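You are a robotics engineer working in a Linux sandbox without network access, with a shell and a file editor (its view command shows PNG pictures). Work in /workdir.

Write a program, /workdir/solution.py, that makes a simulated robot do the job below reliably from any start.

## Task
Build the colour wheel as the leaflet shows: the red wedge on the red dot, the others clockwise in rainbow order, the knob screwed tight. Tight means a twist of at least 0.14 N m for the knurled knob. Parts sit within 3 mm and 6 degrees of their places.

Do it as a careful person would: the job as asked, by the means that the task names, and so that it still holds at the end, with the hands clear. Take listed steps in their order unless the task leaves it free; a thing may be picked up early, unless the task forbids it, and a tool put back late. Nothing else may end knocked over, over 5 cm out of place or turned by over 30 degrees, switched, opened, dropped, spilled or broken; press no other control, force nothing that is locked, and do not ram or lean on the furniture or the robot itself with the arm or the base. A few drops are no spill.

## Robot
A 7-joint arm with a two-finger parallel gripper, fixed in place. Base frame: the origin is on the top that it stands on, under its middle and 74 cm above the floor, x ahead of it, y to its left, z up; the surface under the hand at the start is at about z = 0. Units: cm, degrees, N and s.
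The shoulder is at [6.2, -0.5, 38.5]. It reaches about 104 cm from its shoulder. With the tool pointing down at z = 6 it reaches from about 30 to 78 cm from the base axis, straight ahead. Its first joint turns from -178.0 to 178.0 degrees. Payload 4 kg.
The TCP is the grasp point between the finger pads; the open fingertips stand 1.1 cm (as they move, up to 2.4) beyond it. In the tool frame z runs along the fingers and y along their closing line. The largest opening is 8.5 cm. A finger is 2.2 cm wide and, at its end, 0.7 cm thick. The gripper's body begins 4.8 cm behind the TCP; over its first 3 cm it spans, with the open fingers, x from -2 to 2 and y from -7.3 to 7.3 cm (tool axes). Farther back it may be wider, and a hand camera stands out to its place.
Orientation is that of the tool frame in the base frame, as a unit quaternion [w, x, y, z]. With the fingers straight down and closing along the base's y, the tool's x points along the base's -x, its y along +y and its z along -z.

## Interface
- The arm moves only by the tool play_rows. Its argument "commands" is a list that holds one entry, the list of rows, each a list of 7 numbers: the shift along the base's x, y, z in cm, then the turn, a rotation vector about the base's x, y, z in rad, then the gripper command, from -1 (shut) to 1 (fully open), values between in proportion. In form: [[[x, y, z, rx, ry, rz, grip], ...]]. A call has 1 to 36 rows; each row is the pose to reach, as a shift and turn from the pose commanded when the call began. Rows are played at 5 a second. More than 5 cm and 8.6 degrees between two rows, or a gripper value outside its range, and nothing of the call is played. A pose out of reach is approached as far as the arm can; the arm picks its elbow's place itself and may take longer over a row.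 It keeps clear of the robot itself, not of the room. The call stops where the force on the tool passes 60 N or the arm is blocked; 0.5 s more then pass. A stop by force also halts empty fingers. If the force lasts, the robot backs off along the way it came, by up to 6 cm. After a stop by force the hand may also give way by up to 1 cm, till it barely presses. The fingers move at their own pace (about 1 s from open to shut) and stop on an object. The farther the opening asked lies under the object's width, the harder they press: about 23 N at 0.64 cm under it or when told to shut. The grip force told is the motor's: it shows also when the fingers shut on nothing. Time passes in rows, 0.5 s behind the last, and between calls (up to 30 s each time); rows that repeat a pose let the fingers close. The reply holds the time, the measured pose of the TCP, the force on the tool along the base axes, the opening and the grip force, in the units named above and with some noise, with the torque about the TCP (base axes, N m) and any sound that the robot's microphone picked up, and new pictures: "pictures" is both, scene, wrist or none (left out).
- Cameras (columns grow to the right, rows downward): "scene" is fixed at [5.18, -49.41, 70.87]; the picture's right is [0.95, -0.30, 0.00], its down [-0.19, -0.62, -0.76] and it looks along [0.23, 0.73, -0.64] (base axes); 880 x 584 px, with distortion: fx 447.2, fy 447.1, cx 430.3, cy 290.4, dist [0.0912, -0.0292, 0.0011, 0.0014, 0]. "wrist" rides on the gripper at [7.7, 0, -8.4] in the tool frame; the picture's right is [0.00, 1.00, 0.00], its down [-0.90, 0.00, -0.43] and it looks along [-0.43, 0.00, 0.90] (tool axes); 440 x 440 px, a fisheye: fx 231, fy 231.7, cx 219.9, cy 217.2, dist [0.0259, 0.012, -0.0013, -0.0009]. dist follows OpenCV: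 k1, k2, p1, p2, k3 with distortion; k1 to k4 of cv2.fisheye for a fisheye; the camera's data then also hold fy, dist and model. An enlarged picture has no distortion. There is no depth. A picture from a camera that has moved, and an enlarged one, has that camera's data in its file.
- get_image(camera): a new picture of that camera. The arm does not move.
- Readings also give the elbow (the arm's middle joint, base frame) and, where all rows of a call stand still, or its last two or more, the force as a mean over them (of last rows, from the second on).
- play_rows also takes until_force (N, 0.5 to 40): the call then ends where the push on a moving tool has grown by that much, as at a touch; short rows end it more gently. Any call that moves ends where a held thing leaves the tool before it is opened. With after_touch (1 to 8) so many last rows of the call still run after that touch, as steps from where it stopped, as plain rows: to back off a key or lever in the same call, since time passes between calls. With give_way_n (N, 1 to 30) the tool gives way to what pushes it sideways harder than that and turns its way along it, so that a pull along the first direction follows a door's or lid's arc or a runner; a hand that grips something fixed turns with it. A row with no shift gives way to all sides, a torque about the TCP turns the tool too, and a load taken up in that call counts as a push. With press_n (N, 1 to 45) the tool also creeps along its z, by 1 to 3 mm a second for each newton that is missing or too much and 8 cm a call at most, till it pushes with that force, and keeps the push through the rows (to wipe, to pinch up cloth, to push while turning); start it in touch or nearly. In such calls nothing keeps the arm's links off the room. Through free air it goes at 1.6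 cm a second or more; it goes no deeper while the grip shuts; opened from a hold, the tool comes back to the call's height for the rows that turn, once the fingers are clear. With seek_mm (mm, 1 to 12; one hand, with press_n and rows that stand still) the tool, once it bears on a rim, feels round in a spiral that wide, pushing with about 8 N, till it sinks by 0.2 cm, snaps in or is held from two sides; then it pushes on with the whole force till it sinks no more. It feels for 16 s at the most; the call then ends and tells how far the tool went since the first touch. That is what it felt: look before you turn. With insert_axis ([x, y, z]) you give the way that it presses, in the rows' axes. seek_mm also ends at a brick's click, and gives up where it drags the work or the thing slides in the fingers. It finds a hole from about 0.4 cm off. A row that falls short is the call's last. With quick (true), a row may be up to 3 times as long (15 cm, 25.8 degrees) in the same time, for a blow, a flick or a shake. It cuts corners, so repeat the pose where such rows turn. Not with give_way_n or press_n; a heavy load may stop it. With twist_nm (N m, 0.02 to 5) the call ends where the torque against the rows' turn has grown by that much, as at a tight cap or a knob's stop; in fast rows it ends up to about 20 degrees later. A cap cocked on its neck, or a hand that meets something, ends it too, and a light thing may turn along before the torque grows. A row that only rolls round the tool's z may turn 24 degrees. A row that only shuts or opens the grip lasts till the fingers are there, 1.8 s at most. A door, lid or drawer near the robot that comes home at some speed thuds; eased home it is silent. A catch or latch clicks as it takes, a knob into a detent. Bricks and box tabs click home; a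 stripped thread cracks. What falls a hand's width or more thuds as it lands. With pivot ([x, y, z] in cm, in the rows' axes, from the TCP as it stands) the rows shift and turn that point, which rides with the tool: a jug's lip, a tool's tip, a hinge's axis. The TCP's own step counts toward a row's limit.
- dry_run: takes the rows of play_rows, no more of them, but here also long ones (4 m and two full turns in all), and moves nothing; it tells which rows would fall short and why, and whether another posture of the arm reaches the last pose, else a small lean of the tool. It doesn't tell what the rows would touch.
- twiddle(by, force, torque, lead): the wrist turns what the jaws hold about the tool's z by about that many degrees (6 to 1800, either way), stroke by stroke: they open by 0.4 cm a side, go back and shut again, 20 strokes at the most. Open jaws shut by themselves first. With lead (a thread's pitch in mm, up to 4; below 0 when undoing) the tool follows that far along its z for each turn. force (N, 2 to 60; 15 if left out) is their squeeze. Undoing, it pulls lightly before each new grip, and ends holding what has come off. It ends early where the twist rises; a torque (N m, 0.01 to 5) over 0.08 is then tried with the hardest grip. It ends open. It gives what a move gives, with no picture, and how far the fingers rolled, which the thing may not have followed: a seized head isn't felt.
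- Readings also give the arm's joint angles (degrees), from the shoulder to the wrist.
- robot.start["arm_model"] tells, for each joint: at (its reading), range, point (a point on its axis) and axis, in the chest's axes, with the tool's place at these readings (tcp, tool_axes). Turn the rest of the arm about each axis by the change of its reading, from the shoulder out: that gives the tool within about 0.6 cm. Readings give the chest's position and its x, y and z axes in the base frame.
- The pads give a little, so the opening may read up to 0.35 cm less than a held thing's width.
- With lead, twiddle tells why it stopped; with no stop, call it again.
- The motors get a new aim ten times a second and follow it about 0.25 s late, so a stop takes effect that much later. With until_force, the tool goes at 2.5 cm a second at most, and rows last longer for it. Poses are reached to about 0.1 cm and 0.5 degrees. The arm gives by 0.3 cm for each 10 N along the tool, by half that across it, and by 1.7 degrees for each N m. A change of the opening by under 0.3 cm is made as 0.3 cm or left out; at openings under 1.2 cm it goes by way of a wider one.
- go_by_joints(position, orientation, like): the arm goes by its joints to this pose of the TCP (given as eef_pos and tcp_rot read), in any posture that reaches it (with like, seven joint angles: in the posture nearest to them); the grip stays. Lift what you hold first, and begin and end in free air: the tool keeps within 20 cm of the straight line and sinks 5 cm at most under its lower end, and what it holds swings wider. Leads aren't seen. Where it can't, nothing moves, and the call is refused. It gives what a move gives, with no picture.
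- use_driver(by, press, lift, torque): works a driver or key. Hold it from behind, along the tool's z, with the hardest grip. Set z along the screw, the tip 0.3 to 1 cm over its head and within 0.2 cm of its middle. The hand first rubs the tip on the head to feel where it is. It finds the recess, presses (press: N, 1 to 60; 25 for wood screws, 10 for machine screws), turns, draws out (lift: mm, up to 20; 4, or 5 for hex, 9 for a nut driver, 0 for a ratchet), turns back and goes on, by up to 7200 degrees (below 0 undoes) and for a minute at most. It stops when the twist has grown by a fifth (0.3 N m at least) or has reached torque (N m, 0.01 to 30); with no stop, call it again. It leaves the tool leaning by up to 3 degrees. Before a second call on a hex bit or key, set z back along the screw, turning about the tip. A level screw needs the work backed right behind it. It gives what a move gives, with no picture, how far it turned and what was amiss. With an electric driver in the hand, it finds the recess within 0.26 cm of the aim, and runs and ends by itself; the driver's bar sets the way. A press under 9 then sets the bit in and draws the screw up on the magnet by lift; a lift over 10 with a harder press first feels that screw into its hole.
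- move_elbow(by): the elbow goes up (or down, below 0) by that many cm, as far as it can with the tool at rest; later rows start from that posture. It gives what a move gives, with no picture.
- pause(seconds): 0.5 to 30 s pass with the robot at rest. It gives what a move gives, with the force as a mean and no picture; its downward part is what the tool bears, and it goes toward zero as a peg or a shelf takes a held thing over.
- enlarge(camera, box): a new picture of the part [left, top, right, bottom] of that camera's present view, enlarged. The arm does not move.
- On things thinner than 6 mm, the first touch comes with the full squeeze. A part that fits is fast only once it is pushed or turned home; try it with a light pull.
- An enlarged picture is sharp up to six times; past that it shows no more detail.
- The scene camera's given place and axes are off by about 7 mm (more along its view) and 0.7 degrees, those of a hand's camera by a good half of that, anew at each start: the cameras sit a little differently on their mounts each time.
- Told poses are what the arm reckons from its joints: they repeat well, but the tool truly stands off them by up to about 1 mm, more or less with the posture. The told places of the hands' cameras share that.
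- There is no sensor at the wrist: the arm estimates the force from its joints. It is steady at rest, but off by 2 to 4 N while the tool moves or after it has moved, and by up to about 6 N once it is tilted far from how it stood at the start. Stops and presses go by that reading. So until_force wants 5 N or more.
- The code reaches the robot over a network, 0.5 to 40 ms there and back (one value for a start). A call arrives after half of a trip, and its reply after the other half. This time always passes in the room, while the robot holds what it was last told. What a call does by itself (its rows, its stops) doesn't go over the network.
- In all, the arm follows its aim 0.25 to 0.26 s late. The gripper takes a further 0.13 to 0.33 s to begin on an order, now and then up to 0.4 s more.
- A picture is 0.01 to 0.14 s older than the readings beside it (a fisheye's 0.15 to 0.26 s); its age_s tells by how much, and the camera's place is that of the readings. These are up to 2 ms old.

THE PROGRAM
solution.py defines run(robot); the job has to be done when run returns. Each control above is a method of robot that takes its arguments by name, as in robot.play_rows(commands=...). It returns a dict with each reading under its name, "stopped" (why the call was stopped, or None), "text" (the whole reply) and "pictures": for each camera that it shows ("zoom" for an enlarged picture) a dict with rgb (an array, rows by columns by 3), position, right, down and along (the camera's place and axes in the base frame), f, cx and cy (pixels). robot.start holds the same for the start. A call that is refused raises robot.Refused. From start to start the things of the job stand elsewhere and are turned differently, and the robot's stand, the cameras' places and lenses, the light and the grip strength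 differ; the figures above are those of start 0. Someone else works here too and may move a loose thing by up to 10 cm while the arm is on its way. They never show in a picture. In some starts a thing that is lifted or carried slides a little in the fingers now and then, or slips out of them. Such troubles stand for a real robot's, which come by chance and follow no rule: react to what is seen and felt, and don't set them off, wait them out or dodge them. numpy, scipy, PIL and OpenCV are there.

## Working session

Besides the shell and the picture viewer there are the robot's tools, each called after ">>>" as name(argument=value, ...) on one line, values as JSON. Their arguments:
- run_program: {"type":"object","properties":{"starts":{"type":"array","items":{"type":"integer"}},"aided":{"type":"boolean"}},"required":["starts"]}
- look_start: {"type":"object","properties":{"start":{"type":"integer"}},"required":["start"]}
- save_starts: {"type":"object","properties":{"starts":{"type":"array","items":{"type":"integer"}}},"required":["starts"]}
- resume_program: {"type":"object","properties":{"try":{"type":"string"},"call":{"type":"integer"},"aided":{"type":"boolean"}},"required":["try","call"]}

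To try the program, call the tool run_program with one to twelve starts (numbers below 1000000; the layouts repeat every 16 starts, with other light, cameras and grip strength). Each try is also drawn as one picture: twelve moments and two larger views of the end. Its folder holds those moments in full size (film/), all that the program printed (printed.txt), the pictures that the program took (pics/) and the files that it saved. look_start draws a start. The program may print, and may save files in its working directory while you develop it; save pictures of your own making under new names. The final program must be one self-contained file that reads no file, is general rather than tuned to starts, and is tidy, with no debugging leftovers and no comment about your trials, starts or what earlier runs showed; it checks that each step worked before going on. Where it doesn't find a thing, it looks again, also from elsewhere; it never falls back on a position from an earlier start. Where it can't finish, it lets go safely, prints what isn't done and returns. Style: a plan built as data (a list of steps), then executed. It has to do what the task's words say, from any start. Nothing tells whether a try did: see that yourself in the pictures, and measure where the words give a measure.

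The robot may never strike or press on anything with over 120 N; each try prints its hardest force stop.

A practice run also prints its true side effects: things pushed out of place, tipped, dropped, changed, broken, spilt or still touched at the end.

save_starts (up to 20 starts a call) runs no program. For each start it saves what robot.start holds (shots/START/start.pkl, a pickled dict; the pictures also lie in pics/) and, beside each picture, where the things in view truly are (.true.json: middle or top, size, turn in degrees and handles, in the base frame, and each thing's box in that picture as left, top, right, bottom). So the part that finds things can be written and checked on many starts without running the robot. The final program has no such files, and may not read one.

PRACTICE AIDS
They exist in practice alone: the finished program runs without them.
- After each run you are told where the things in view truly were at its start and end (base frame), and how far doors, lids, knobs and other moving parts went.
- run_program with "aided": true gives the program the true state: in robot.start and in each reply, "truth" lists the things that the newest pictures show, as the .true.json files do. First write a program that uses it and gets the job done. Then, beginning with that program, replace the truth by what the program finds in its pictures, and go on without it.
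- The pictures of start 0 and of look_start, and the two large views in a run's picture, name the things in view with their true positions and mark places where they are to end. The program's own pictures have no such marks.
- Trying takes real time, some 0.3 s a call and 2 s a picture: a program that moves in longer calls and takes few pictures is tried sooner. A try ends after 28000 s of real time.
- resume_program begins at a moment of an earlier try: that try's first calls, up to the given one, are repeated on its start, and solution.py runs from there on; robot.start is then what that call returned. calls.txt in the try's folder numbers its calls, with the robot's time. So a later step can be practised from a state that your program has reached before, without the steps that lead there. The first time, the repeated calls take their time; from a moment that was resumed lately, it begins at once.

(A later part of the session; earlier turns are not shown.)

>>> run_program(starts=[2000,2001,2002,2003,2004,2005,2006,2007,2008,2009,2011,2012])

```text
start 2000: the program ran to its end; ended at 1259 s after 483 calls; force stops 0; side effects: none; picture: runs/029_start2000/film.png
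truly, at the start (base frame, cm): spindle stand middle [49.0, 17.3, 4.6], turned -54.0 degrees; brass bush middle [72.3, 43.6, 1.3], turned 49.0 degrees; pocket wheel middle [73.3, 24.3, 2.5], turned -84.0 degrees; red wedge middle [37.6, -16.4, 2.2], turned -132.0 degrees; orange wedge middle [45.8, -4.1, 2.2], turned -131.0 degrees; yellow wedge middle [45.0, -20.5, 1.7], turned 44.0 degrees; green wedge middle [38.3, 5.9, 1.9], turned 170.0 degrees; teal wedge middle [39.6, -25.9, 1.7], turned 116.0 degrees; blue wedge middle [27.4, -11.4, 2.2], turned -144.0 degrees; purple wedge middle [35.9, -9.3, 2.2], turned -132.0 degrees; knurled knob middle [56.5, 28.8, 2.2], turned 142.0 degrees
truly, at the end (base frame, cm): spindle stand middle [49.1, 17.3, 4.6], turned -54.0 degrees; pocket wheel middle [49.1, 17.3, 6.8], turned -150.0 degrees; red wedge middle [51.6, 12.9, 6.9], turned -150.0 degrees; orange wedge middle [47.2, 12.6, 6.9], turned 159.0 degrees; yellow wedge middle [44.1, 15.9, 6.9], turned -73.0 degrees; green wedge middle [44.8, 20.2, 6.9], turned 56.0 degrees; teal wedge middle [48.7, 22.4, 6.9], turned 4.0 degrees; blue wedge middle [52.8, 20.9, 6.9], turned -47.0 degrees; purple wedge middle [54.2, 16.6, 6.9], turned -99.0 degrees; knurled knob middle [49.1, 17.3, 9.2], turned 115.0 degrees; wedge board middle [35.9, -9.3, 0.6], turned -135.0 degrees; colour wheel leaflet middle [72.3, -9.6, 13.3], turned -137.0 degrees; wheel board middle [70.4, 27.0, 0.6], turned -134.0 degrees
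Could not put the yellow wedge in its pocket yet: the part slipped from the fingers
Could not put the yellow wedge in its pocket yet: the yellow is not seen in its seat
The colour wheel is built and its knob is tight.

start 2001: the program ran to its end; ended at 849 s after 273 calls; force stops 0; side effects: none; picture: runs/029_start2001/film.png
truly, at the start (base frame, cm): spindle stand middle [37.2, 35.7, 4.6], turned -134.0 degrees; brass bush middle [-2.8, 23.0, 1.3], turned 22.0 degrees; pocket wheel middle [11.2, 35.9, 2.5], turned 50.0 degrees; red wedge middle [68.7, 36.4, 2.2], turned 8.0 degrees; orange wedge middle [51.9, 29.7, 2.2], turned -34.0 degrees; yellow wedge middle [57.0, 43.2, 2.2], turned -53.0 degrees; green wedge middle [57.9, 20.0, 2.2], turned 178.0 degrees; teal wedge middle [69.8, 43.3, 2.2], turned -4.0 degrees; blue wedge middle [68.7, 27.4, 2.2], turned -9.0 degrees; purple wedge middle [61.2, 31.9, 2.2], turned 3.0 degrees; knurled knob middle [15.2, 23.1, 2.2], turned 0.0 degrees; wheel board middle [11.2, 31.9, 0.6], turned 0.0 degrees; blue t-shirt middle [-13.6, 43.8, 3.5], its own corners (two of the hem, then the upper outer ends) [[-14.1, 35.8, 0.2], [-15.9, 43.4, 0.1], [-3.8, 45.5, 0.1], [-20.9, 37.8, 0.3]], the middle of its top edge [-8.3, 53.1, 0.2], 17% lying open; colour wheel leaflet middle [35.2, 58.5, 13.3], turned 0.0 degrees
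truly, at the end (base frame, cm): spindle stand middle [37.2, 35.7, 4.6], turned -134.0 degrees; brass bush middle [0.2, 20.1, 1.0], turned -151.0 degrees; pocket wheel middle [11.2, 35.9, 2.5], turned 50.0 degrees; red wedge middle [68.7, 36.4, 2.2], turned 8.0 degrees; orange wedge middle [51.9, 29.7, 2.2], turned -34.0 degrees; yellow wedge middle [57.0, 43.2, 2.2], turned -53.0 degrees; green wedge middle [57.9, 20.0, 2.2], turned 178.0 degrees; teal wedge middle [69.8, 43.3, 2.2], turned -4.0 degrees; blue wedge middle [68.7, 27.4, 2.2], turned -9.0 degrees; purple wedge middle [61.2, 31.9, 2.2], turned 3.0 degrees; knurled knob middle [15.2, 23.1, 2.2], turned 0.0 degrees; wheel board middle [11.2, 31.9, 0.6], turned 0.0 degrees; blue t-shirt middle [-13.6, 43.8, 3.5], its own corners (two of the hem, then the upper outer ends) [[-14.1, 35.8, 0.2], [-15.9, 43.4, 0.1], [-3.8, 45.5, 0.1], [-20.9, 37.8, 0.3]], the middle of its top edge [-8.3, 53.1, 0.2], 17% lying open; colour wheel leaflet middle [35.2, 58.5, 13.3], turned 0.0 degrees
Could not put the bush on the spindle yet: the part slipped from the fingers
Could not put the bush on the spindle yet: the fingers closed badly at the bush
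Could not put the bush on the spindle yet: the fingers closed badly at the bush
Could not put the bush on the spindle yet: the fingers can't get at the bush
Could not put the bush on the spindle yet: the fingers can't get at the bush
Could not put the bush on the spindle yet: the fingers can't get at the bush
Could not put the bush on the spindle yet: the fingers can't get at the bush
Could not put the bush on the spindle yet: the fingers can't get at the bush
Could not put the bush on the spindle yet: the fingers can't get at the bush
Could not put the bush on the spindle yet: the fingers can't get at the bush
Could not put the bush on the spindle yet: the fingers can't get at the bush
Could not put the bush on the spindle yet: the fingers can't get at the bush
Not done: put the bush on the spindle; put the wheel on the spindle; put the red wedge in its pocket; put the orange wedge in its pocket; put the yellow wedge in its pocket; put the green wedge in its pocket; put the teal wedge in its pocket; put the blue wedge in its pocket; put the purple wedge in its pocket; check the wedges; put the knob on the spindle; screw the knob tight; check the wedges again

start 2002: the program ran to its end; ended at 1420 s after 554 calls; force stops 0; side effects: none; picture: runs/029_start2002/film.png
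truly, at the start (base frame, cm): spindle stand middle [32.6, -36.9, 4.6], turned -80.0 degrees; brass bush middle [16.8, -6.3, 1.3], turned 0.0 degrees; pocket wheel middle [38.9, -15.5, 2.5], turned 95.0 degrees; red wedge middle [36.4, -68.7, 2.2], turned -82.0 degrees; orange wedge middle [27.2, -49.2, 2.1], turned -32.0 degrees; yellow wedge middle [46.2, -70.6, 1.8], turned -121.0 degrees; green wedge middle [18.0, -50.4, 1.9], turned 41.0 degrees; teal wedge middle [41.9, -49.0, 2.0], turned 30.0 degrees; blue wedge middle [27.4, -68.7, 2.2], turned -99.0 degrees; purple wedge middle [27.9, -59.3, 2.2], turned -20.0 degrees; knurled knob middle [26.4, -11.9, 2.2], turned 137.0 degrees; wedge board middle [32.0, -61.2, 0.6], turned -90.0 degrees
truly, at the end (base frame, cm): spindle stand middle [32.6, -36.7, 4.6], turned -80.0 degrees; pocket wheel middle [32.6, -36.7, 6.8], turned 86.0 degrees; red wedge middle [27.4, -36.4, 6.9], turned 86.0 degrees; orange wedge middle [29.7, -32.5, 6.9], turned 35.0 degrees; yellow wedge middle [34.1, -31.8, 6.9], turned -16.0 degrees; green wedge middle [37.4, -34.8, 6.9], turned -67.0 degrees; teal wedge middle [37.1, -39.2, 6.9], turned -119.0 degrees; blue wedge middle [33.3, -41.8, 6.9], turned -171.0 degrees; purple wedge middle [29.1, -40.5, 6.9], turned 137.0 degrees; knurled knob middle [32.6, -36.7, 9.2], turned 60.0 degrees; wedge board middle [32.0, -61.2, 0.6], turned -90.0 degrees; colour wheel leaflet middle [58.5, -35.2, 13.3], turned -90.0 degrees; wheel board middle [31.9, -11.2, 0.6], turned -90.0 degrees
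Could not put the bush on the spindle yet: the bush is not seen in its seat
Could not put the orange wedge in its pocket yet: the fingers closed badly at the orange
Could not put the teal wedge in its pocket yet: the teal sits too badly in the fingers to be fitted
The colour wheel is built and its knob is tight.

start 2003: the program ran to its end; ended at 1102 s after 428 calls; force stops 0; side effects: none; picture: runs/029_start2003/film.png
truly, at the start (base frame, cm): spindle stand middle [28.0, -34.2, 4.6], turned 82.0 degrees; brass bush middle [14.9, -3.5, 1.3], turned 3.0 degrees; pocket wheel middle [36.9, -8.7, 2.5], turned 92.0 degrees; red wedge middle [36.4, -68.7, 2.2], turned -82.0 degrees; orange wedge middle [24.4, -61.1, 2.2], turned -165.0 degrees; yellow wedge middle [44.7, -68.7, 2.2], turned 87.0 degrees; green wedge middle [16.6, -51.3, 1.0], turned 79.0 degrees; teal wedge middle [36.4, -53.7, 2.2], turned -80.0 degrees; blue wedge middle [27.4, -68.7, 2.2], turned -99.0 degrees; purple wedge middle [31.9, -61.2, 2.2], turned -87.0 degrees; knurled knob middle [22.9, -19.4, 2.2], turned -4.0 degrees; wheel board middle [32.6, -10.3, 0.6], turned -92.0 degrees; colour wheel leaflet middle [58.0, -37.7, 13.3], turned -92.0 degrees; blue t-shirt middle [43.8, 13.6, 3.5], its own corners (two of the hem, then the upper outer ends) [[35.8, 14.1, 0.2], [43.4, 15.9, 0.1], [45.5, 3.7, 0.1], [37.8, 20.9, 0.3]], the middle of its top edge [53.1, 8.3, 0.2], 17% lying open
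truly, at the end (base frame, cm): spindle stand middle [28.0, -34.3, 4.6], turned 81.0 degrees; pocket wheel middle [28.0, -34.3, 6.8], turned 30.0 degrees; red wedge middle [25.4, -29.8, 6.9], turned 30.0 degrees; orange wedge middle [29.9, -29.5, 6.9], turned -22.0 degrees; yellow wedge middle [32.9, -32.8, 6.9], turned -73.0 degrees; green wedge middle [32.3, -37.2, 6.9], turned -124.0 degrees; teal wedge middle [28.4, -39.4, 6.9], turned -176.0 degrees; blue wedge middle [24.2, -37.7, 6.9], turned 132.0 degrees; purple wedge middle [22.9, -33.4, 6.9], turned 81.0 degrees; knurled knob middle [28.0, -34.3, 9.2], turned 0.0 degrees; wedge board middle [32.0, -61.2, 0.6], turned -90.0 degrees; wheel board middle [32.6, -10.3, 0.6], turned -92.0 degrees; colour wheel leaflet middle [58.0, -37.7, 13.3], turned -92.0 degrees
The colour wheel is built and its knob is tight.

start 2004: the program ran to its end; ended at 1192 s after 475 calls; force stops 0; side effects: none; picture: runs/029_start2004/film.png
truly, at the start (base frame, cm): spindle stand middle [45.7, 14.2, 4.6], turned 36.0 degrees; brass bush middle [75.4, 39.5, 1.3], turned 107.0 degrees; pocket wheel middle [74.0, 21.0, 2.5], turned -117.0 degrees; red wedge middle [33.8, -17.8, 2.2], turned -127.0 degrees; orange wedge middle [40.5, 0.4, 2.2], turned 65.0 degrees; yellow wedge middle [44.1, -17.0, 2.2], turned -15.0 degrees; green wedge middle [32.3, 8.1, 1.6], turned 178.0 degrees; teal wedge middle [47.0, -6.1, 2.2], turned 116.0 degrees; blue wedge middle [27.4, -11.4, 2.2], turned -144.0 degrees; purple wedge middle [38.0, -9.4, 2.2], turned 35.0 degrees; knurled knob middle [59.3, 34.3, 1.2], turned -22.0 degrees; wedge board middle [35.9, -9.3, 0.6], turned -135.0 degrees; rag tub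 middle [24.8, -31.7, 3.5], turned -135.0 degrees; polishing cloth middle [20.8, -32.9, 3.4], its own corners [[27.7, -23.7, 0.5], [25.3, -33.8, 0.5], [21.2, -42.8, -3.2], [15.9, -25.5, 1.0]], 18% lying open
truly, at the end (base frame, cm): spindle stand middle [45.7, 14.2, 4.6], turned 34.0 degrees; pocket wheel middle [45.7, 14.2, 6.8], turned -62.0 degrees; red wedge middle [50.3, 16.6, 6.9], turned -62.0 degrees; orange wedge middle [50.4, 12.2, 6.9], turned -114.0 degrees; yellow wedge middle [47.1, 9.2, 6.9], turned -164.0 degrees; green wedge middle [42.7, 10.0, 6.9], turned 144.0 degrees; teal wedge middle [40.6, 14.0, 6.9], turned 93.0 degrees; blue wedge middle [42.4, 18.0, 6.9], turned 41.0 degrees; purple wedge middle [46.7, 19.3, 6.9], turned -10.0 degrees; knurled knob middle [45.7, 14.2, 9.2], turned -85.0 degrees; wedge board middle [35.9, -9.3, 0.6], turned -135.0 degrees; colour wheel leaflet middle [73.4, -9.4, 13.3], turned -135.0 degrees; wheel board middle [71.2, 26.1, 0.6], turned -135.0 degrees
Could not put the yellow wedge in its pocket yet: the fingers closed badly at the yellow
The colour wheel is built and its knob is tight.

start 2005: the program ran to its end; ended at 1358 s after 531 calls; force stops 0; side effects: none; picture: runs/029_start2005/film.png
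truly, at the start (base frame, cm): spindle stand middle [47.4, 17.0, 4.6], turned 104.0 degrees; brass bush middle [64.1, 41.6, 1.0], turned 44.0 degrees; pocket wheel middle [72.7, 21.5, 2.5], turned 48.0 degrees; red wedge middle [34.3, -18.9, 2.2], turned -9.0 degrees; orange wedge middle [43.5, 0.4, 1.9], turned -51.0 degrees; yellow wedge middle [40.1, -25.8, 1.8], turned 147.0 degrees; green wedge middle [29.8, 0.3, 2.2], turned -123.0 degrees; teal wedge middle [50.1, -5.2, 1.8], turned -65.0 degrees; blue wedge middle [27.4, -11.4, 2.2], turned -144.0 degrees; purple wedge middle [35.9, -9.3, 2.2], turned -132.0 degrees; knurled knob middle [62.1, 33.2, 2.2], turned -58.0 degrees
truly, at the end (base frame, cm): spindle stand middle [47.4, 17.0, 4.6], turned 104.0 degrees; pocket wheel middle [47.4, 17.0, 6.8], turned 120.0 degrees; red wedge middle [43.0, 14.4, 6.9], turned 120.0 degrees; orange wedge middle [42.7, 18.9, 6.9], turned 68.0 degrees; yellow wedge middle [45.9, 21.9, 6.9], turned 17.0 degrees; green wedge middle [50.3, 21.2, 6.9], turned -34.0 degrees; teal wedge middle [52.5, 17.4, 6.9], turned -86.0 degrees; blue wedge middle [50.9, 13.2, 6.9], turned -137.0 degrees; purple wedge middle [46.6, 11.9, 6.9], turned 170.0 degrees; knurled knob middle [47.4, 17.0, 9.2], turned -40.0 degrees; wedge board middle [35.9, -9.3, 0.6], turned -135.0 degrees; colour wheel leaflet middle [74.7, -7.1, 13.3], turned -133.0 degrees; wheel board middle [72.4, 27.3, 0.6], turned -138.0 degrees
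Could not put the bush on the spindle yet: the part slipped from the fingers
Could not put the red wedge in its pocket yet: the part slipped from the fingers
Could not put the red wedge in its pocket yet: the fingers closed badly at the red
Could not put the yellow wedge in its pocket yet: the yellow sits too badly in the fingers to be fitted
The colour wheel is built and its knob is tight.

start 2006: the program ran to its end; ended at 1217 s after 465 calls; force stops 0; side effects: none; picture: runs/029_start2006/film.png
truly, at the start (base frame, cm): spindle stand middle [50.0, 12.4, 4.6], turned 56.0 degrees; brass bush middle [66.3, 38.5, 2.5], turned -21.0 degrees; pocket wheel middle [75.0, 28.6, 2.5], turned 57.0 degrees; red wedge middle [33.8, -17.8, 2.2], turned -127.0 degrees; orange wedge middle [39.8, -0.2, 2.2], turned 152.0 degrees; yellow wedge middle [44.8, -16.3, 2.2], turned -101.0 degrees; green wedge middle [31.9, 2.1, 2.2], turned 41.0 degrees; teal wedge middle [47.3, -7.2, 2.2], turned -58.0 degrees; blue wedge middle [27.4, -11.4, 2.2], turned -144.0 degrees; purple wedge middle [36.5, -7.8, 2.2], turned 114.0 degrees; knurled knob middle [57.8, 28.9, 2.2], turned 18.0 degrees; wedge board middle [35.9, -9.3, 0.6], turned -135.0 degrees; colour wheel leaflet middle [73.2, -9.2, 13.3], turned -135.0 degrees
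truly, at the end (base frame, cm): spindle stand middle [50.0, 12.4, 4.6], turned 55.0 degrees; pocket wheel middle [50.1, 12.4, 6.8], turned 0.0 degrees; red wedge middle [50.0, 17.6, 6.9], turned 1.0 degrees; orange wedge middle [54.1, 15.6, 6.9], turned -50.0 degrees; yellow wedge middle [55.1, 11.4, 6.9], turned -102.0 degrees; green wedge middle [52.4, 7.8, 6.9], turned -154.0 degrees; teal wedge middle [47.9, 7.8, 6.9], turned 154.0 degrees; blue wedge middle [45.1, 11.2, 6.9], turned 103.0 degrees; purple wedge middle [46.1, 15.6, 6.9], turned 52.0 degrees; knurled knob middle [50.0, 12.4, 9.2], turned 31.0 degrees; wedge board middle [35.9, -9.3, 0.6], turned -135.0 degrees; colour wheel leaflet middle [73.2, -9.2, 13.3], turned -135.0 degrees; wheel board middle [71.6, 26.6, 0.6], turned -134.0 degrees
Could not put the yellow wedge in its pocket yet: the yellow sits too badly in the fingers to be fitted
Could not put the purple wedge in its pocket yet: the fingers closed badly at the purple
The colour wheel is built and its knob is tight.

start 2007: the program ran to its end; ended at 1135 s after 442 calls; force stops 0; side effects: none; picture: runs/029_start2007/film.png
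truly, at the start (base frame, cm): spindle stand middle [33.1, 45.5, 4.6], turned -10.0 degrees; brass bush middle [13.8, 69.5, 1.3], turned 139.0 degrees; pocket wheel middle [35.9, 68.8, 2.5], turned -40.0 degrees; red wedge middle [36.5, 11.3, 2.2], turned -82.0 degrees; orange wedge middle [28.1, 29.8, 2.2], turned -32.0 degrees; yellow wedge middle [44.3, 9.0, 2.2], turned -23.0 degrees; green wedge middle [23.2, 18.8, 2.2], turned -95.0 degrees; teal wedge middle [39.3, 27.5, 2.2], turned -136.0 degrees; blue wedge middle [27.5, 11.3, 2.2], turned -99.0 degrees; purple wedge middle [32.0, 18.8, 2.2], turned -87.0 degrees; knurled knob middle [20.0, 62.7, 2.2], turned -146.0 degrees; wedge board middle [32.0, 18.8, 0.6], turned -90.0 degrees; rag tub middle [39.9, -4.9, 3.5], turned -90.0 degrees; polishing cloth middle [37.9, -8.6, 3.4], its own corners [[36.3, 2.8, 0.5], [41.8, -6.0, 0.5], [45.2, -15.3, -3.2], [29.3, -6.9, 1.0]], 18% lying open; colour wheel leaflet middle [58.5, 44.8, 13.3], turned -90.0 degrees
truly, at the end (base frame, cm): pocket wheel middle [33.0, 45.5, 6.8], turned -34.0 degrees; red wedge middle [36.0, 49.8, 6.9], turned -34.0 degrees; orange wedge middle [38.2, 45.9, 6.9], turned -86.0 degrees; yellow wedge middle [36.5, 41.8, 6.9], turned -137.0 degrees; green wedge middle [32.3, 40.5, 6.9], turned 171.0 degrees; teal wedge middle [28.6, 43.0, 6.9], turned 120.0 degrees; blue wedge middle [28.2, 47.4, 6.9], turned 69.0 degrees; purple wedge middle [31.5, 50.5, 6.9], turned 17.0 degrees; knurled knob middle [33.0, 45.5, 9.2], turned -177.0 degrees; wheel board middle [31.9, 68.8, 0.6], turned -90.0 degrees; colour wheel leaflet middle [58.5, 44.8, 13.3], turned -90.0 degrees; wedge board middle [32.0, 18.8, 0.6], turned -90.0 degrees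; blue t-shirt middle [43.9, 93.6, 3.5], its own corners (two of the hem, then the upper outer ends) [[35.8, 94.1, 0.2], [43.4, 95.9, 0.1], [45.5, 83.7, 0.1], [37.8, 100.9, 0.3]], the middle of its top edge [53.1, 88.3, 0.2], 17% lying open
Could not put the blue wedge in its pocket yet: the fingers closed badly at the blue
The colour wheel is built and its knob is tight.

start 2008: the program ran to its end; ended at 1073 s after 413 calls; force stops 0; side effects: none; picture: runs/029_start2008/film.png
truly, at the start (base frame, cm): spindle stand middle [44.5, -33.8, 4.6], turned 79.0 degrees; brass bush middle [79.1, -18.3, 1.3], turned -96.0 degrees; pocket wheel middle [73.0, -34.8, 2.5], turned -6.0 degrees; red wedge middle [11.3, -36.4, 2.2], turned -172.0 degrees; orange wedge middle [28.8, -21.3, 2.2], turned -37.0 degrees; yellow wedge middle [10.7, -46.4, 1.8], turned 99.0 degrees; green wedge middle [18.7, -20.8, 2.2], turned -3.0 degrees; teal wedge middle [18.7, -44.4, 2.2], turned -77.0 degrees; blue wedge middle [11.3, -27.4, 2.2], turned 171.0 degrees; purple wedge middle [18.8, -31.9, 2.2], turned -177.0 degrees; knurled knob middle [61.8, -20.2, 2.2], turned 175.0 degrees; colour wheel leaflet middle [44.8, -58.5, 13.3], turned -180.0 degrees; wedge board middle [18.8, -32.0, 0.6], turned -180.0 degrees; wheel board middle [68.8, -31.9, 0.6], turned -180.0 degrees
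truly, at the end (base frame, cm): spindle stand middle [44.5, -33.8, 4.6], turned 79.0 degrees; pocket wheel middle [44.5, -33.9, 6.8], turned -59.0 degrees; red wedge middle [48.9, -31.2, 6.9], turned -60.0 degrees; orange wedge middle [49.4, -35.7, 6.9], turned -110.0 degrees; yellow wedge middle [46.1, -38.7, 6.9], turned -161.0 degrees; green wedge middle [41.7, -38.2, 6.9], turned 147.0 degrees; teal wedge middle [39.4, -34.4, 6.9], turned 96.0 degrees; blue wedge middle [40.9, -30.2, 6.9], turned 44.0 degrees; purple wedge middle [45.1, -28.7, 6.9], turned -7.0 degrees; knurled knob middle [44.5, -33.8, 9.2], turned 150.0 degrees; wedge board middle [18.8, -32.0, 0.6], turned -180.0 degrees; colour wheel leaflet middle [44.8, -58.5, 13.3], turned -180.0 degrees; wheel board middle [68.8, -31.9, 0.6], turned -180.0 degrees
The colour wheel is built and its knob is tight.

start 2009: the program ran to its end; ended at 1247 s after 491 calls; force stops 0; side effects: none; picture: runs/029_start2009/film.png
truly, at the start (base frame, cm): spindle stand middle [43.4, -25.8, 4.6], turned 96.0 degrees; brass bush middle [77.4, -15.3, 1.3], turned 171.0 degrees; pocket wheel middle [73.8, -37.6, 2.5], turned -88.0 degrees; red wedge middle [13.3, -39.1, 2.2], turned 8.0 degrees; orange wedge middle [27.9, -25.9, 2.2], turned -4.0 degrees; yellow wedge middle [25.2, -44.1, 2.2], turned 19.0 degrees; green wedge middle [24.9, -19.5, 2.2], turned -176.0 degrees; teal wedge middle [26.3, -36.4, 2.2], turned -170.0 degrees; blue wedge middle [11.3, -27.4, 2.2], turned 171.0 degrees; purple wedge middle [18.8, -31.9, 2.2], turned -177.0 degrees; knurled knob middle [67.8, -21.3, 2.2], turned 2.0 degrees; colour wheel leaflet middle [44.8, -58.5, 13.3], turned -180.0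 degrees; wedge board middle [18.8, -32.0, 0.6], turned -180.0 degrees
truly, at the end (base frame, cm): spindle stand middle [43.4, -25.9, 4.6], turned 96.0 degrees; pocket wheel middle [43.4, -25.9, 6.8], turned -59.0 degrees; red wedge middle [47.8, -23.2, 6.9], turned -60.0 degrees; orange wedge middle [48.2, -27.8, 6.9], turned -111.0 degrees; yellow wedge middle [45.0, -30.8, 6.9], turned -162.0 degrees; green wedge middle [40.5, -30.2, 6.9], turned 147.0 degrees; teal wedge middle [38.3, -26.4, 6.9], turned 95.0 degrees; blue wedge middle [39.8, -22.2, 6.9], turned 44.0 degrees; purple wedge middle [44.0, -20.8, 6.9], turned -8.0 degrees; knurled knob middle [43.4, -25.9, 9.2], turned -56.0 degrees; wheel board middle [70.1, -32.6, 0.6], turned -180.0 degrees; wedge board middle [18.8, -32.0, 0.6], turned -180.0 degrees; colour wheel leaflet middle [44.8, -58.5, 13.3], turned -180.0 degrees
Could not put the bush on the spindle yet: the fingers closed badly at the bush
Could not put the yellow wedge in its pocket yet: the part slipped from the fingers
The colour wheel is built and its knob is tight.

start 2011: the program ran to its end; ended at 1165 s after 467 calls; force stops 0; side effects: none; picture: runs/029_start2011/film.png
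truly, at the start (base frame, cm): spindle stand middle [21.4, 44.3, 4.6], turned 165.0 degrees; brass bush middle [17.6, 80.7, 1.3], turned 144.0 degrees; pocket wheel middle [36.4, 62.9, 2.5], turned 94.0 degrees; red wedge middle [35.7, 10.5, 2.2], turned -48.0 degrees; orange wedge middle [31.7, 30.3, 2.2], turned 121.0 degrees; yellow wedge middle [40.8, 18.8, 2.2], turned -86.0 degrees; green wedge middle [21.4, 19.7, 2.2], turned 88.0 degrees; teal wedge middle [39.5, 27.7, 2.2], turned -81.0 degrees; blue wedge middle [27.5, 11.3, 2.2], turned -99.0 degrees; purple wedge middle [32.0, 21.8, 2.2], turned -140.0 degrees; knurled knob middle [17.9, 64.2, 1.5], turned -57.0 degrees; wheel board middle [31.9, 68.8, 0.6], turned -90.0 degrees; wedge board middle [32.0, 18.8, 0.6], turned -90.0 degrees
truly, at the end (base frame, cm): spindle stand middle [21.4, 44.3, 4.6], turned 165.0 degrees; pocket wheel middle [21.4, 44.3, 6.8], turned 91.0 degrees; red wedge middle [16.2, 44.3, 6.9], turned 92.0 degrees; orange wedge middle [18.1, 48.3, 6.9], turned 40.0 degrees; yellow wedge middle [22.4, 49.4, 6.9], turned -12.0 degrees; green wedge middle [26.0, 46.7, 6.9], turned -63.0 degrees; teal wedge middle [26.0, 42.3, 6.9], turned -115.0 degrees; blue wedge middle [22.6, 39.3, 6.9], turned -166.0 degrees; purple wedge middle [18.3, 40.2, 6.9], turned 143.0 degrees; knurled knob middle [21.4, 44.3, 9.2], turned -70.0 degrees; wedge board middle [32.0, 18.8, 0.6], turned -90.0 degrees; colour wheel leaflet middle [58.5, 44.8, 13.3], turned -90.0 degrees; wheel board middle [31.9, 68.8, 0.6], turned -90.0 degrees
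Could not put the purple wedge in its pocket yet: the part slipped from the fingers
Could not put the purple wedge in its pocket yet: the fingers closed badly at the purple
The colour wheel is built and its knob is tight.

start 2012: the program ran to its end; ended at 1153 s after 447 calls; force stops 0; side effects: none; picture: runs/029_start2012/film.png
truly, at the start (base frame, cm): spindle stand middle [54.2, 10.5, 4.6], turned -110.0 degrees; brass bush middle [64.4, 39.8, 1.3], turned 32.0 degrees; pocket wheel middle [72.7, 19.4, 2.5], turned -35.0 degrees; red wedge middle [33.8, -17.8, 2.2], turned -127.0 degrees; orange wedge middle [39.4, 2.1, 2.2], turned 47.0 degrees; yellow wedge middle [42.8, -22.7, 1.8], turned 144.0 degrees; green wedge middle [29.7, -3.1, 2.2], turned -140.0 degrees; teal wedge middle [44.4, -7.2, 2.2], turned -125.0 degrees; blue wedge middle [27.4, -11.4, 2.2], turned -144.0 degrees; purple wedge middle [35.9, -9.3, 2.2], turned -132.0 degrees; knurled knob middle [57.2, 29.2, 2.2], turned 94.0 degrees; wedge board middle [35.9, -9.3, 0.6], turned -135.0 degrees; rag tub middle [24.8, -31.7, 3.5], turned -135.0 degrees; polishing cloth middle [20.8, -32.9, 3.4], its own corners [[27.7, -23.7, 0.5], [25.3, -33.8, 0.5], [21.2, -42.8, -3.2], [15.9, -25.5, 1.0]], 18% lying open; colour wheel leaflet middle [72.2, -10.1, 13.3], turned -135.0 degrees
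truly, at the end (base frame, cm): spindle stand middle [54.2, 10.4, 4.6], turned -112.0 degrees; pocket wheel middle [54.2, 10.5, 6.8], turned -86.0 degrees; red wedge middle [59.3, 10.8, 6.9], turned -86.0 degrees; orange wedge middle [57.6, 6.7, 6.9], turned -138.0 degrees; yellow wedge middle [53.4, 5.4, 6.9], turned 171.0 degrees; green wedge middle [49.7, 8.0, 6.9], turned 119.0 degrees; teal wedge middle [49.4, 12.4, 6.9], turned 68.0 degrees; blue wedge middle [52.7, 15.4, 6.9], turned 16.0 degrees; purple wedge middle [57.1, 14.7, 6.9], turned -34.0 degrees; knurled knob middle [54.2, 10.4, 9.2], turned 76.0 degrees; wheel board middle [71.2, 26.1, 0.6], turned -135.0 degrees; colour wheel leaflet middle [72.2, -10.1, 13.3], turned -135.0 degrees; wedge board middle [35.9, -9.3, 0.6], turned -135.0 degrees
Could not put the yellow wedge in its pocket yet: the part slipped from the fingers
The colour wheel is built and its knob is tight.
```

```bash
cd /workdir; ls; ls runs | tail -15; wc -l solution.py; cat runs/029_start2001/printed.txt | tail -40; cat runs/029_start2001/calls.txt | tail -60
```

```text
__pycache__
dev
ov.py
pics
runs
shots
solution.py
start0
tr.py
028_start1035
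028_start1037
028_start1038
029_start2000
029_start2001
029_start2002
029_start2003
029_start2004
029_start2005
029_start2006
029_start2007
029_start2008
029_start2009
029_start2011
029_start2012
1845 solution.py
Could not put the bush on the spindle yet: the part slipped from the fingers
Could not put the bush on the spindle yet: the fingers closed badly at the bush
Could not put the bush on the spindle yet: the fingers closed badly at the bush
Could not put the bush on the spindle yet: the fingers can't get at the bush
Could not put the bush on the spindle yet: the fingers can't get at the bush
Could not put the bush on the spindle yet: the fingers can't get at the bush
Could not put the bush on the spindle yet: the fingers can't get at the bush
Could not put the bush on the spindle yet: the fingers can't get at the bush
Could not put the bush on the spindle yet: the fingers can't get at the bush
Could not put the bush on the spindle yet: the fingers can't get at the bush
Could not put the bush on the spindle yet: the fingers can't get at the bush
Could not put the bush on the spindle yet: the fingers can't get at the bush
Not done: put the bush on the spindle; put the wheel on the spindle; put the red wedge in its pocket; put the orange wedge in its pocket; put the yellow wedge in its pocket; put the green wedge in its pocket; put the teal wedge in its pocket; put the blue wedge in its pocket; put the purple wedge in its pocket; check the wedges; put the knob on the spindle; screw the knob tight; check the wedges again
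214 663.9 s go_by_joints
215 663.9 s enlarge
216 667.3 s go_by_joints
217 668.9 s go_by_joints
218 670.4 s go_by_joints
219 670.4 s enlarge
220 692.2 s go_by_joints
221 694.5 s go_by_joints
222 696.1 s go_by_joints
223 696.1 s enlarge
224 699.6 s go_by_joints
225 699.7 s enlarge
226 706.6 s go_by_joints
227 708.5 s go_by_joints
228 708.5 s enlarge
229 711.9 s go_by_joints
230 711.9 s enlarge
231 716.9 s go_by_joints
232 716.9 s enlarge
233 720.9 s go_by_joints
234 723.6 s go_by_joints
235 723.6 s enlarge
236 744.1 s go_by_joints
237 746.2 s go_by_joints
238 748.3 s go_by_joints
239 748.3 s enlarge
240 751.8 s go_by_joints
241 751.8 s enlarge
242 758.0 s go_by_joints
243 760.4 s go_by_joints
244 760.4 s enlarge
245 763.8 s go_by_joints
246 763.8 s enlarge
247 768.0 s go_by_joints
248 768.1 s enlarge
249 771.5 s go_by_joints
250 773.1 s go_by_joints
251 775.4 s go_by_joints
252 775.4 s enlarge
253 795.0 s go_by_joints
254 797.6 s go_by_joints
255 797.6 s enlarge
256 801.0 s go_by_joints
257 801.0 s enlarge
258 807.5 s go_by_joints
259 809.2 s go_by_joints
260 809.2 s enlarge
261 812.6 s go_by_joints
262 812.6 s enlarge
263 816.7 s go_by_joints
264 816.7 s enlarge
265 820.2 s go_by_joints
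266 821.9 s go_by_joints
267 823.7 s go_by_joints
268 823.7 s enlarge
269 842.6 s go_by_joints
270 845.3 s go_by_joints
271 845.3 s enlarge
272 848.7 s go_by_joints
273 848.7 s enlarge
```

View /workdir/runs/029_start2001/film.png

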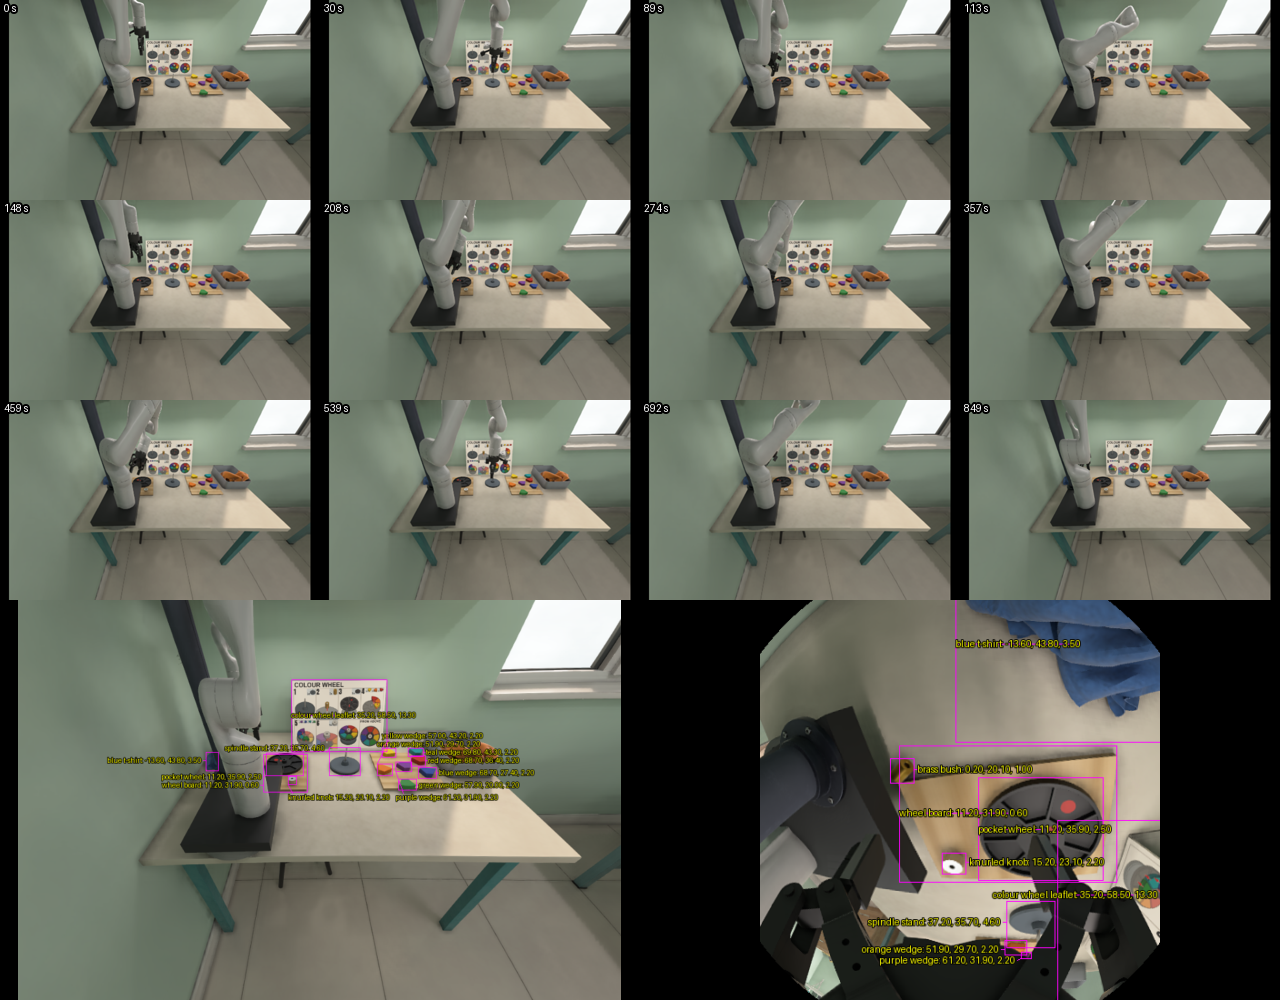

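```bash
cd /workdir; head -150 runs/029_start2001/calls.txt | tr '\n' ';'; echo; ls runs/029_start2001 runs/029_start2001/pics | head -120 | tr '\n' ' '
```

```text
1 0.0 s get_image;2 0.1 s get_image;3 0.1 s get_image;4 4.0 s go_by_joints;5 4.0 s enlarge;6 6.1 s go_by_joints;7 6.1 s enlarge;8 9.3 s go_by_joints;9 9.3 s enlarge;10 11.1 s go_by_joints;11 11.1 s enlarge;12 16.4 s go_by_joints;13 16.4 s enlarge;14 18.3 s go_by_joints;15 18.4 s enlarge;16 20.1 s go_by_joints;17 20.1 s enlarge;18 29.5 s go_by_joints;19 29.6 s enlarge;20 33.9 s go_by_joints;21 33.9 s enlarge;22 37.2 s go_by_joints;23 37.2 s enlarge;24 58.6 s go_by_joints;25 58.6 s enlarge;26 60.7 s go_by_joints;27 60.7 s enlarge;28 80.7 s go_by_joints;29 80.7 s enlarge;30 84.7 s go_by_joints;31 89.1 s go_by_joints;32 89.1 s enlarge;33 97.3 s go_by_joints;34 101.2 s go_by_joints;35 103.0 s play_rows;36 103.1 s enlarge;37 103.2 s dry_run;38 104.1 s play_rows;39 105.0 s play_rows;40 105.9 s play_rows;41 112.6 s play_rows;42 115.3 s play_rows;43 117.0 s play_rows;44 120.6 s play_rows;45 122.1 s pause;46 124.2 s play_rows;47 126.5 s play_rows;48 128.8 s go_by_joints;49 130.7 s go_by_joints;50 130.7 s enlarge;51 135.9 s go_by_joints;52 135.9 s enlarge;53 138.9 s go_by_joints;54 141.5 s go_by_joints;55 141.5 s enlarge;56 148.4 s go_by_joints;57 148.4 s enlarge;58 171.6 s go_by_joints;59 171.6 s enlarge;60 176.0 s go_by_joints;61 179.6 s go_by_joints;62 179.7 s enlarge;63 186.2 s go_by_joints;64 188.3 s play_rows;65 188.3 s enlarge;66 188.6 s dry_run;67 189.5 s play_rows;68 190.4 s play_rows;69 191.3 s play_rows;70 196.6 s play_rows;71 199.3 s play_rows;72 201.1 s play_rows;73 203.3 s play_rows;74 207.8 s play_rows;75 209.9 s play_rows;76 211.5 s go_by_joints;77 212.9 s go_by_joints;78 212.9 s enlarge;79 216.4 s go_by_joints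;80 216.4 s enlarge;81 220.8 s go_by_joints;82 220.8 s enlarge;83 223.4 s go_by_joints;84 223.4 s enlarge;85 245.4 s go_by_joints;86 245.4 s enlarge;87 249.1 s go_by_joints;88 249.1 s enlarge;89 257.1 s go_by_joints;90 259.2 s play_rows;91 259.2 s enlarge;92 259.4 s dry_run;93 260.4 s play_rows;94 261.2 s play_rows;95 262.2 s play_rows;96 267.7 s play_rows;97 270.4 s play_rows;98 272.1 s play_rows;99 274.3 s play_rows;100 279.0 s play_rows;101 281.1 s play_rows;102 282.6 s go_by_joints;103 283.9 s go_by_joints;104 283.9 s enlarge;105 287.4 s go_by_joints;106 287.4 s enlarge;107 291.8 s go_by_joints;108 291.8 s enlarge;109 294.3 s go_by_joints;110 294.3 s enlarge;111 317.5 s go_by_joints;112 317.5 s enlarge;113 320.4 s go_by_joints;114 322.8 s go_by_joints;115 322.8 s enlarge;116 332.1 s play_rows;117 335.8 s go_by_joints;118 339.3 s go_by_joints;119 345.4 s play_rows;120 350.1 s play_rows;121 352.8 s play_rows;122 356.7 s play_rows;123 359.2 s play_rows;124 363.2 s go_by_joints;125 363.2 s enlarge;126 371.4 s go_by_joints;127 371.4 s enlarge;128 378.1 s go_by_joints;129 378.1 s enlarge;130 381.7 s go_by_joints;131 381.7 s enlarge;132 385.5 s go_by_joints;133 385.6 s enlarge;134 392.2 s go_by_joints;135 392.2 s enlarge;136 412.6 s go_by_joints;137 412.6 s enlarge;138 417.4 s go_by_joints;139 417.4 s enlarge;140 424.2 s play_rows;141 428.9 s go_by_joints;142 431.8 s go_by_joints;143 434.7 s go_by_joints;144 441.0 s play_rows;145 445.7 s play_rows;146 448.4 s play_rows;147 452.3 s play_rows;148 454.6 s play_rows;149 459.5 s go_by_joints;150 461.9 s go_by_joints;
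runs/029_start2001: calls.txt film film.png pics printed.txt solution.py  runs/029_start2001/pics: 000_scene.json 000_scene.png 000_wrist.json 000_wrist.png 001_wrist.json 001_wrist.png 002_scene.json 002_scene.png 003_wrist.json 003_wrist.png 005_zoom.json 005_zoom.png 008_zoom.json 008_zoom.png 010_zoom.json 010_zoom.png 012_zoom.json 012_zoom.png 015_zoom.json 015_zoom.png 017_zoom.json 017_zoom.png 019_zoom.json 019_zoom.png 022_zoom.json 022_zoom.png 024_zoom.json 024_zoom.png 027_zoom.json 027_zoom.png 030_zoom.json 030_zoom.png 032_zoom.json 032_zoom.png 035_zoom.json 035_zoom.png 039_zoom.json 039_zoom.png 045_zoom.json 045_zoom.png 062_zoom.json 062_zoom.png 065_zoom.json 065_zoom.png 068_zoom.json 068_zoom.png 071_zoom.json 071_zoom.png 074_zoom.json 074_zoom.png 077_zoom.json 077_zoom.png 081_zoom.json 081_zoom.png 096_zoom.json 096_zoom.png 098_zoom.json 098_zoom.png 101_zoom.json 101_zoom.png 103_zoom.json 103_zoom.png 106_zoom.json 106_zoom.png 108_zoom.json 108_zoom.png 112_zoom.json 112_zoom.png 126_zoom.json 126_zoom.png 128_zoom.json 128_zoom.png 131_zoom.json 131_zoom.png 133_zoom.json 133_zoom.png 136_zoom.json 136_zoom.png 139_zoom.json 139_zoom.png 151_zoom.json 151_zoom.png 153_zoom.json 153_zoom.png 156_zoom.json 156_zoom.png 158_zoom.json 158_zoom.png 160_zoom.json 160_zoom.png 162_zoom.json 162_zoom.png 165_zoom.json 165_zoom.png 167_zoom.json 167_zoom.png 181_zoom.json 181_zoom.png 183_zoom.json 183_zoom.png 186_zoom.json 186_zoom.png 188_zoom.json 188_zoom.png 190_zoom.json 190_zoom.png 195_zoom.json 195_zoom.png 200_zoom.json 200_zoom.png 203_zoom.json 
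```

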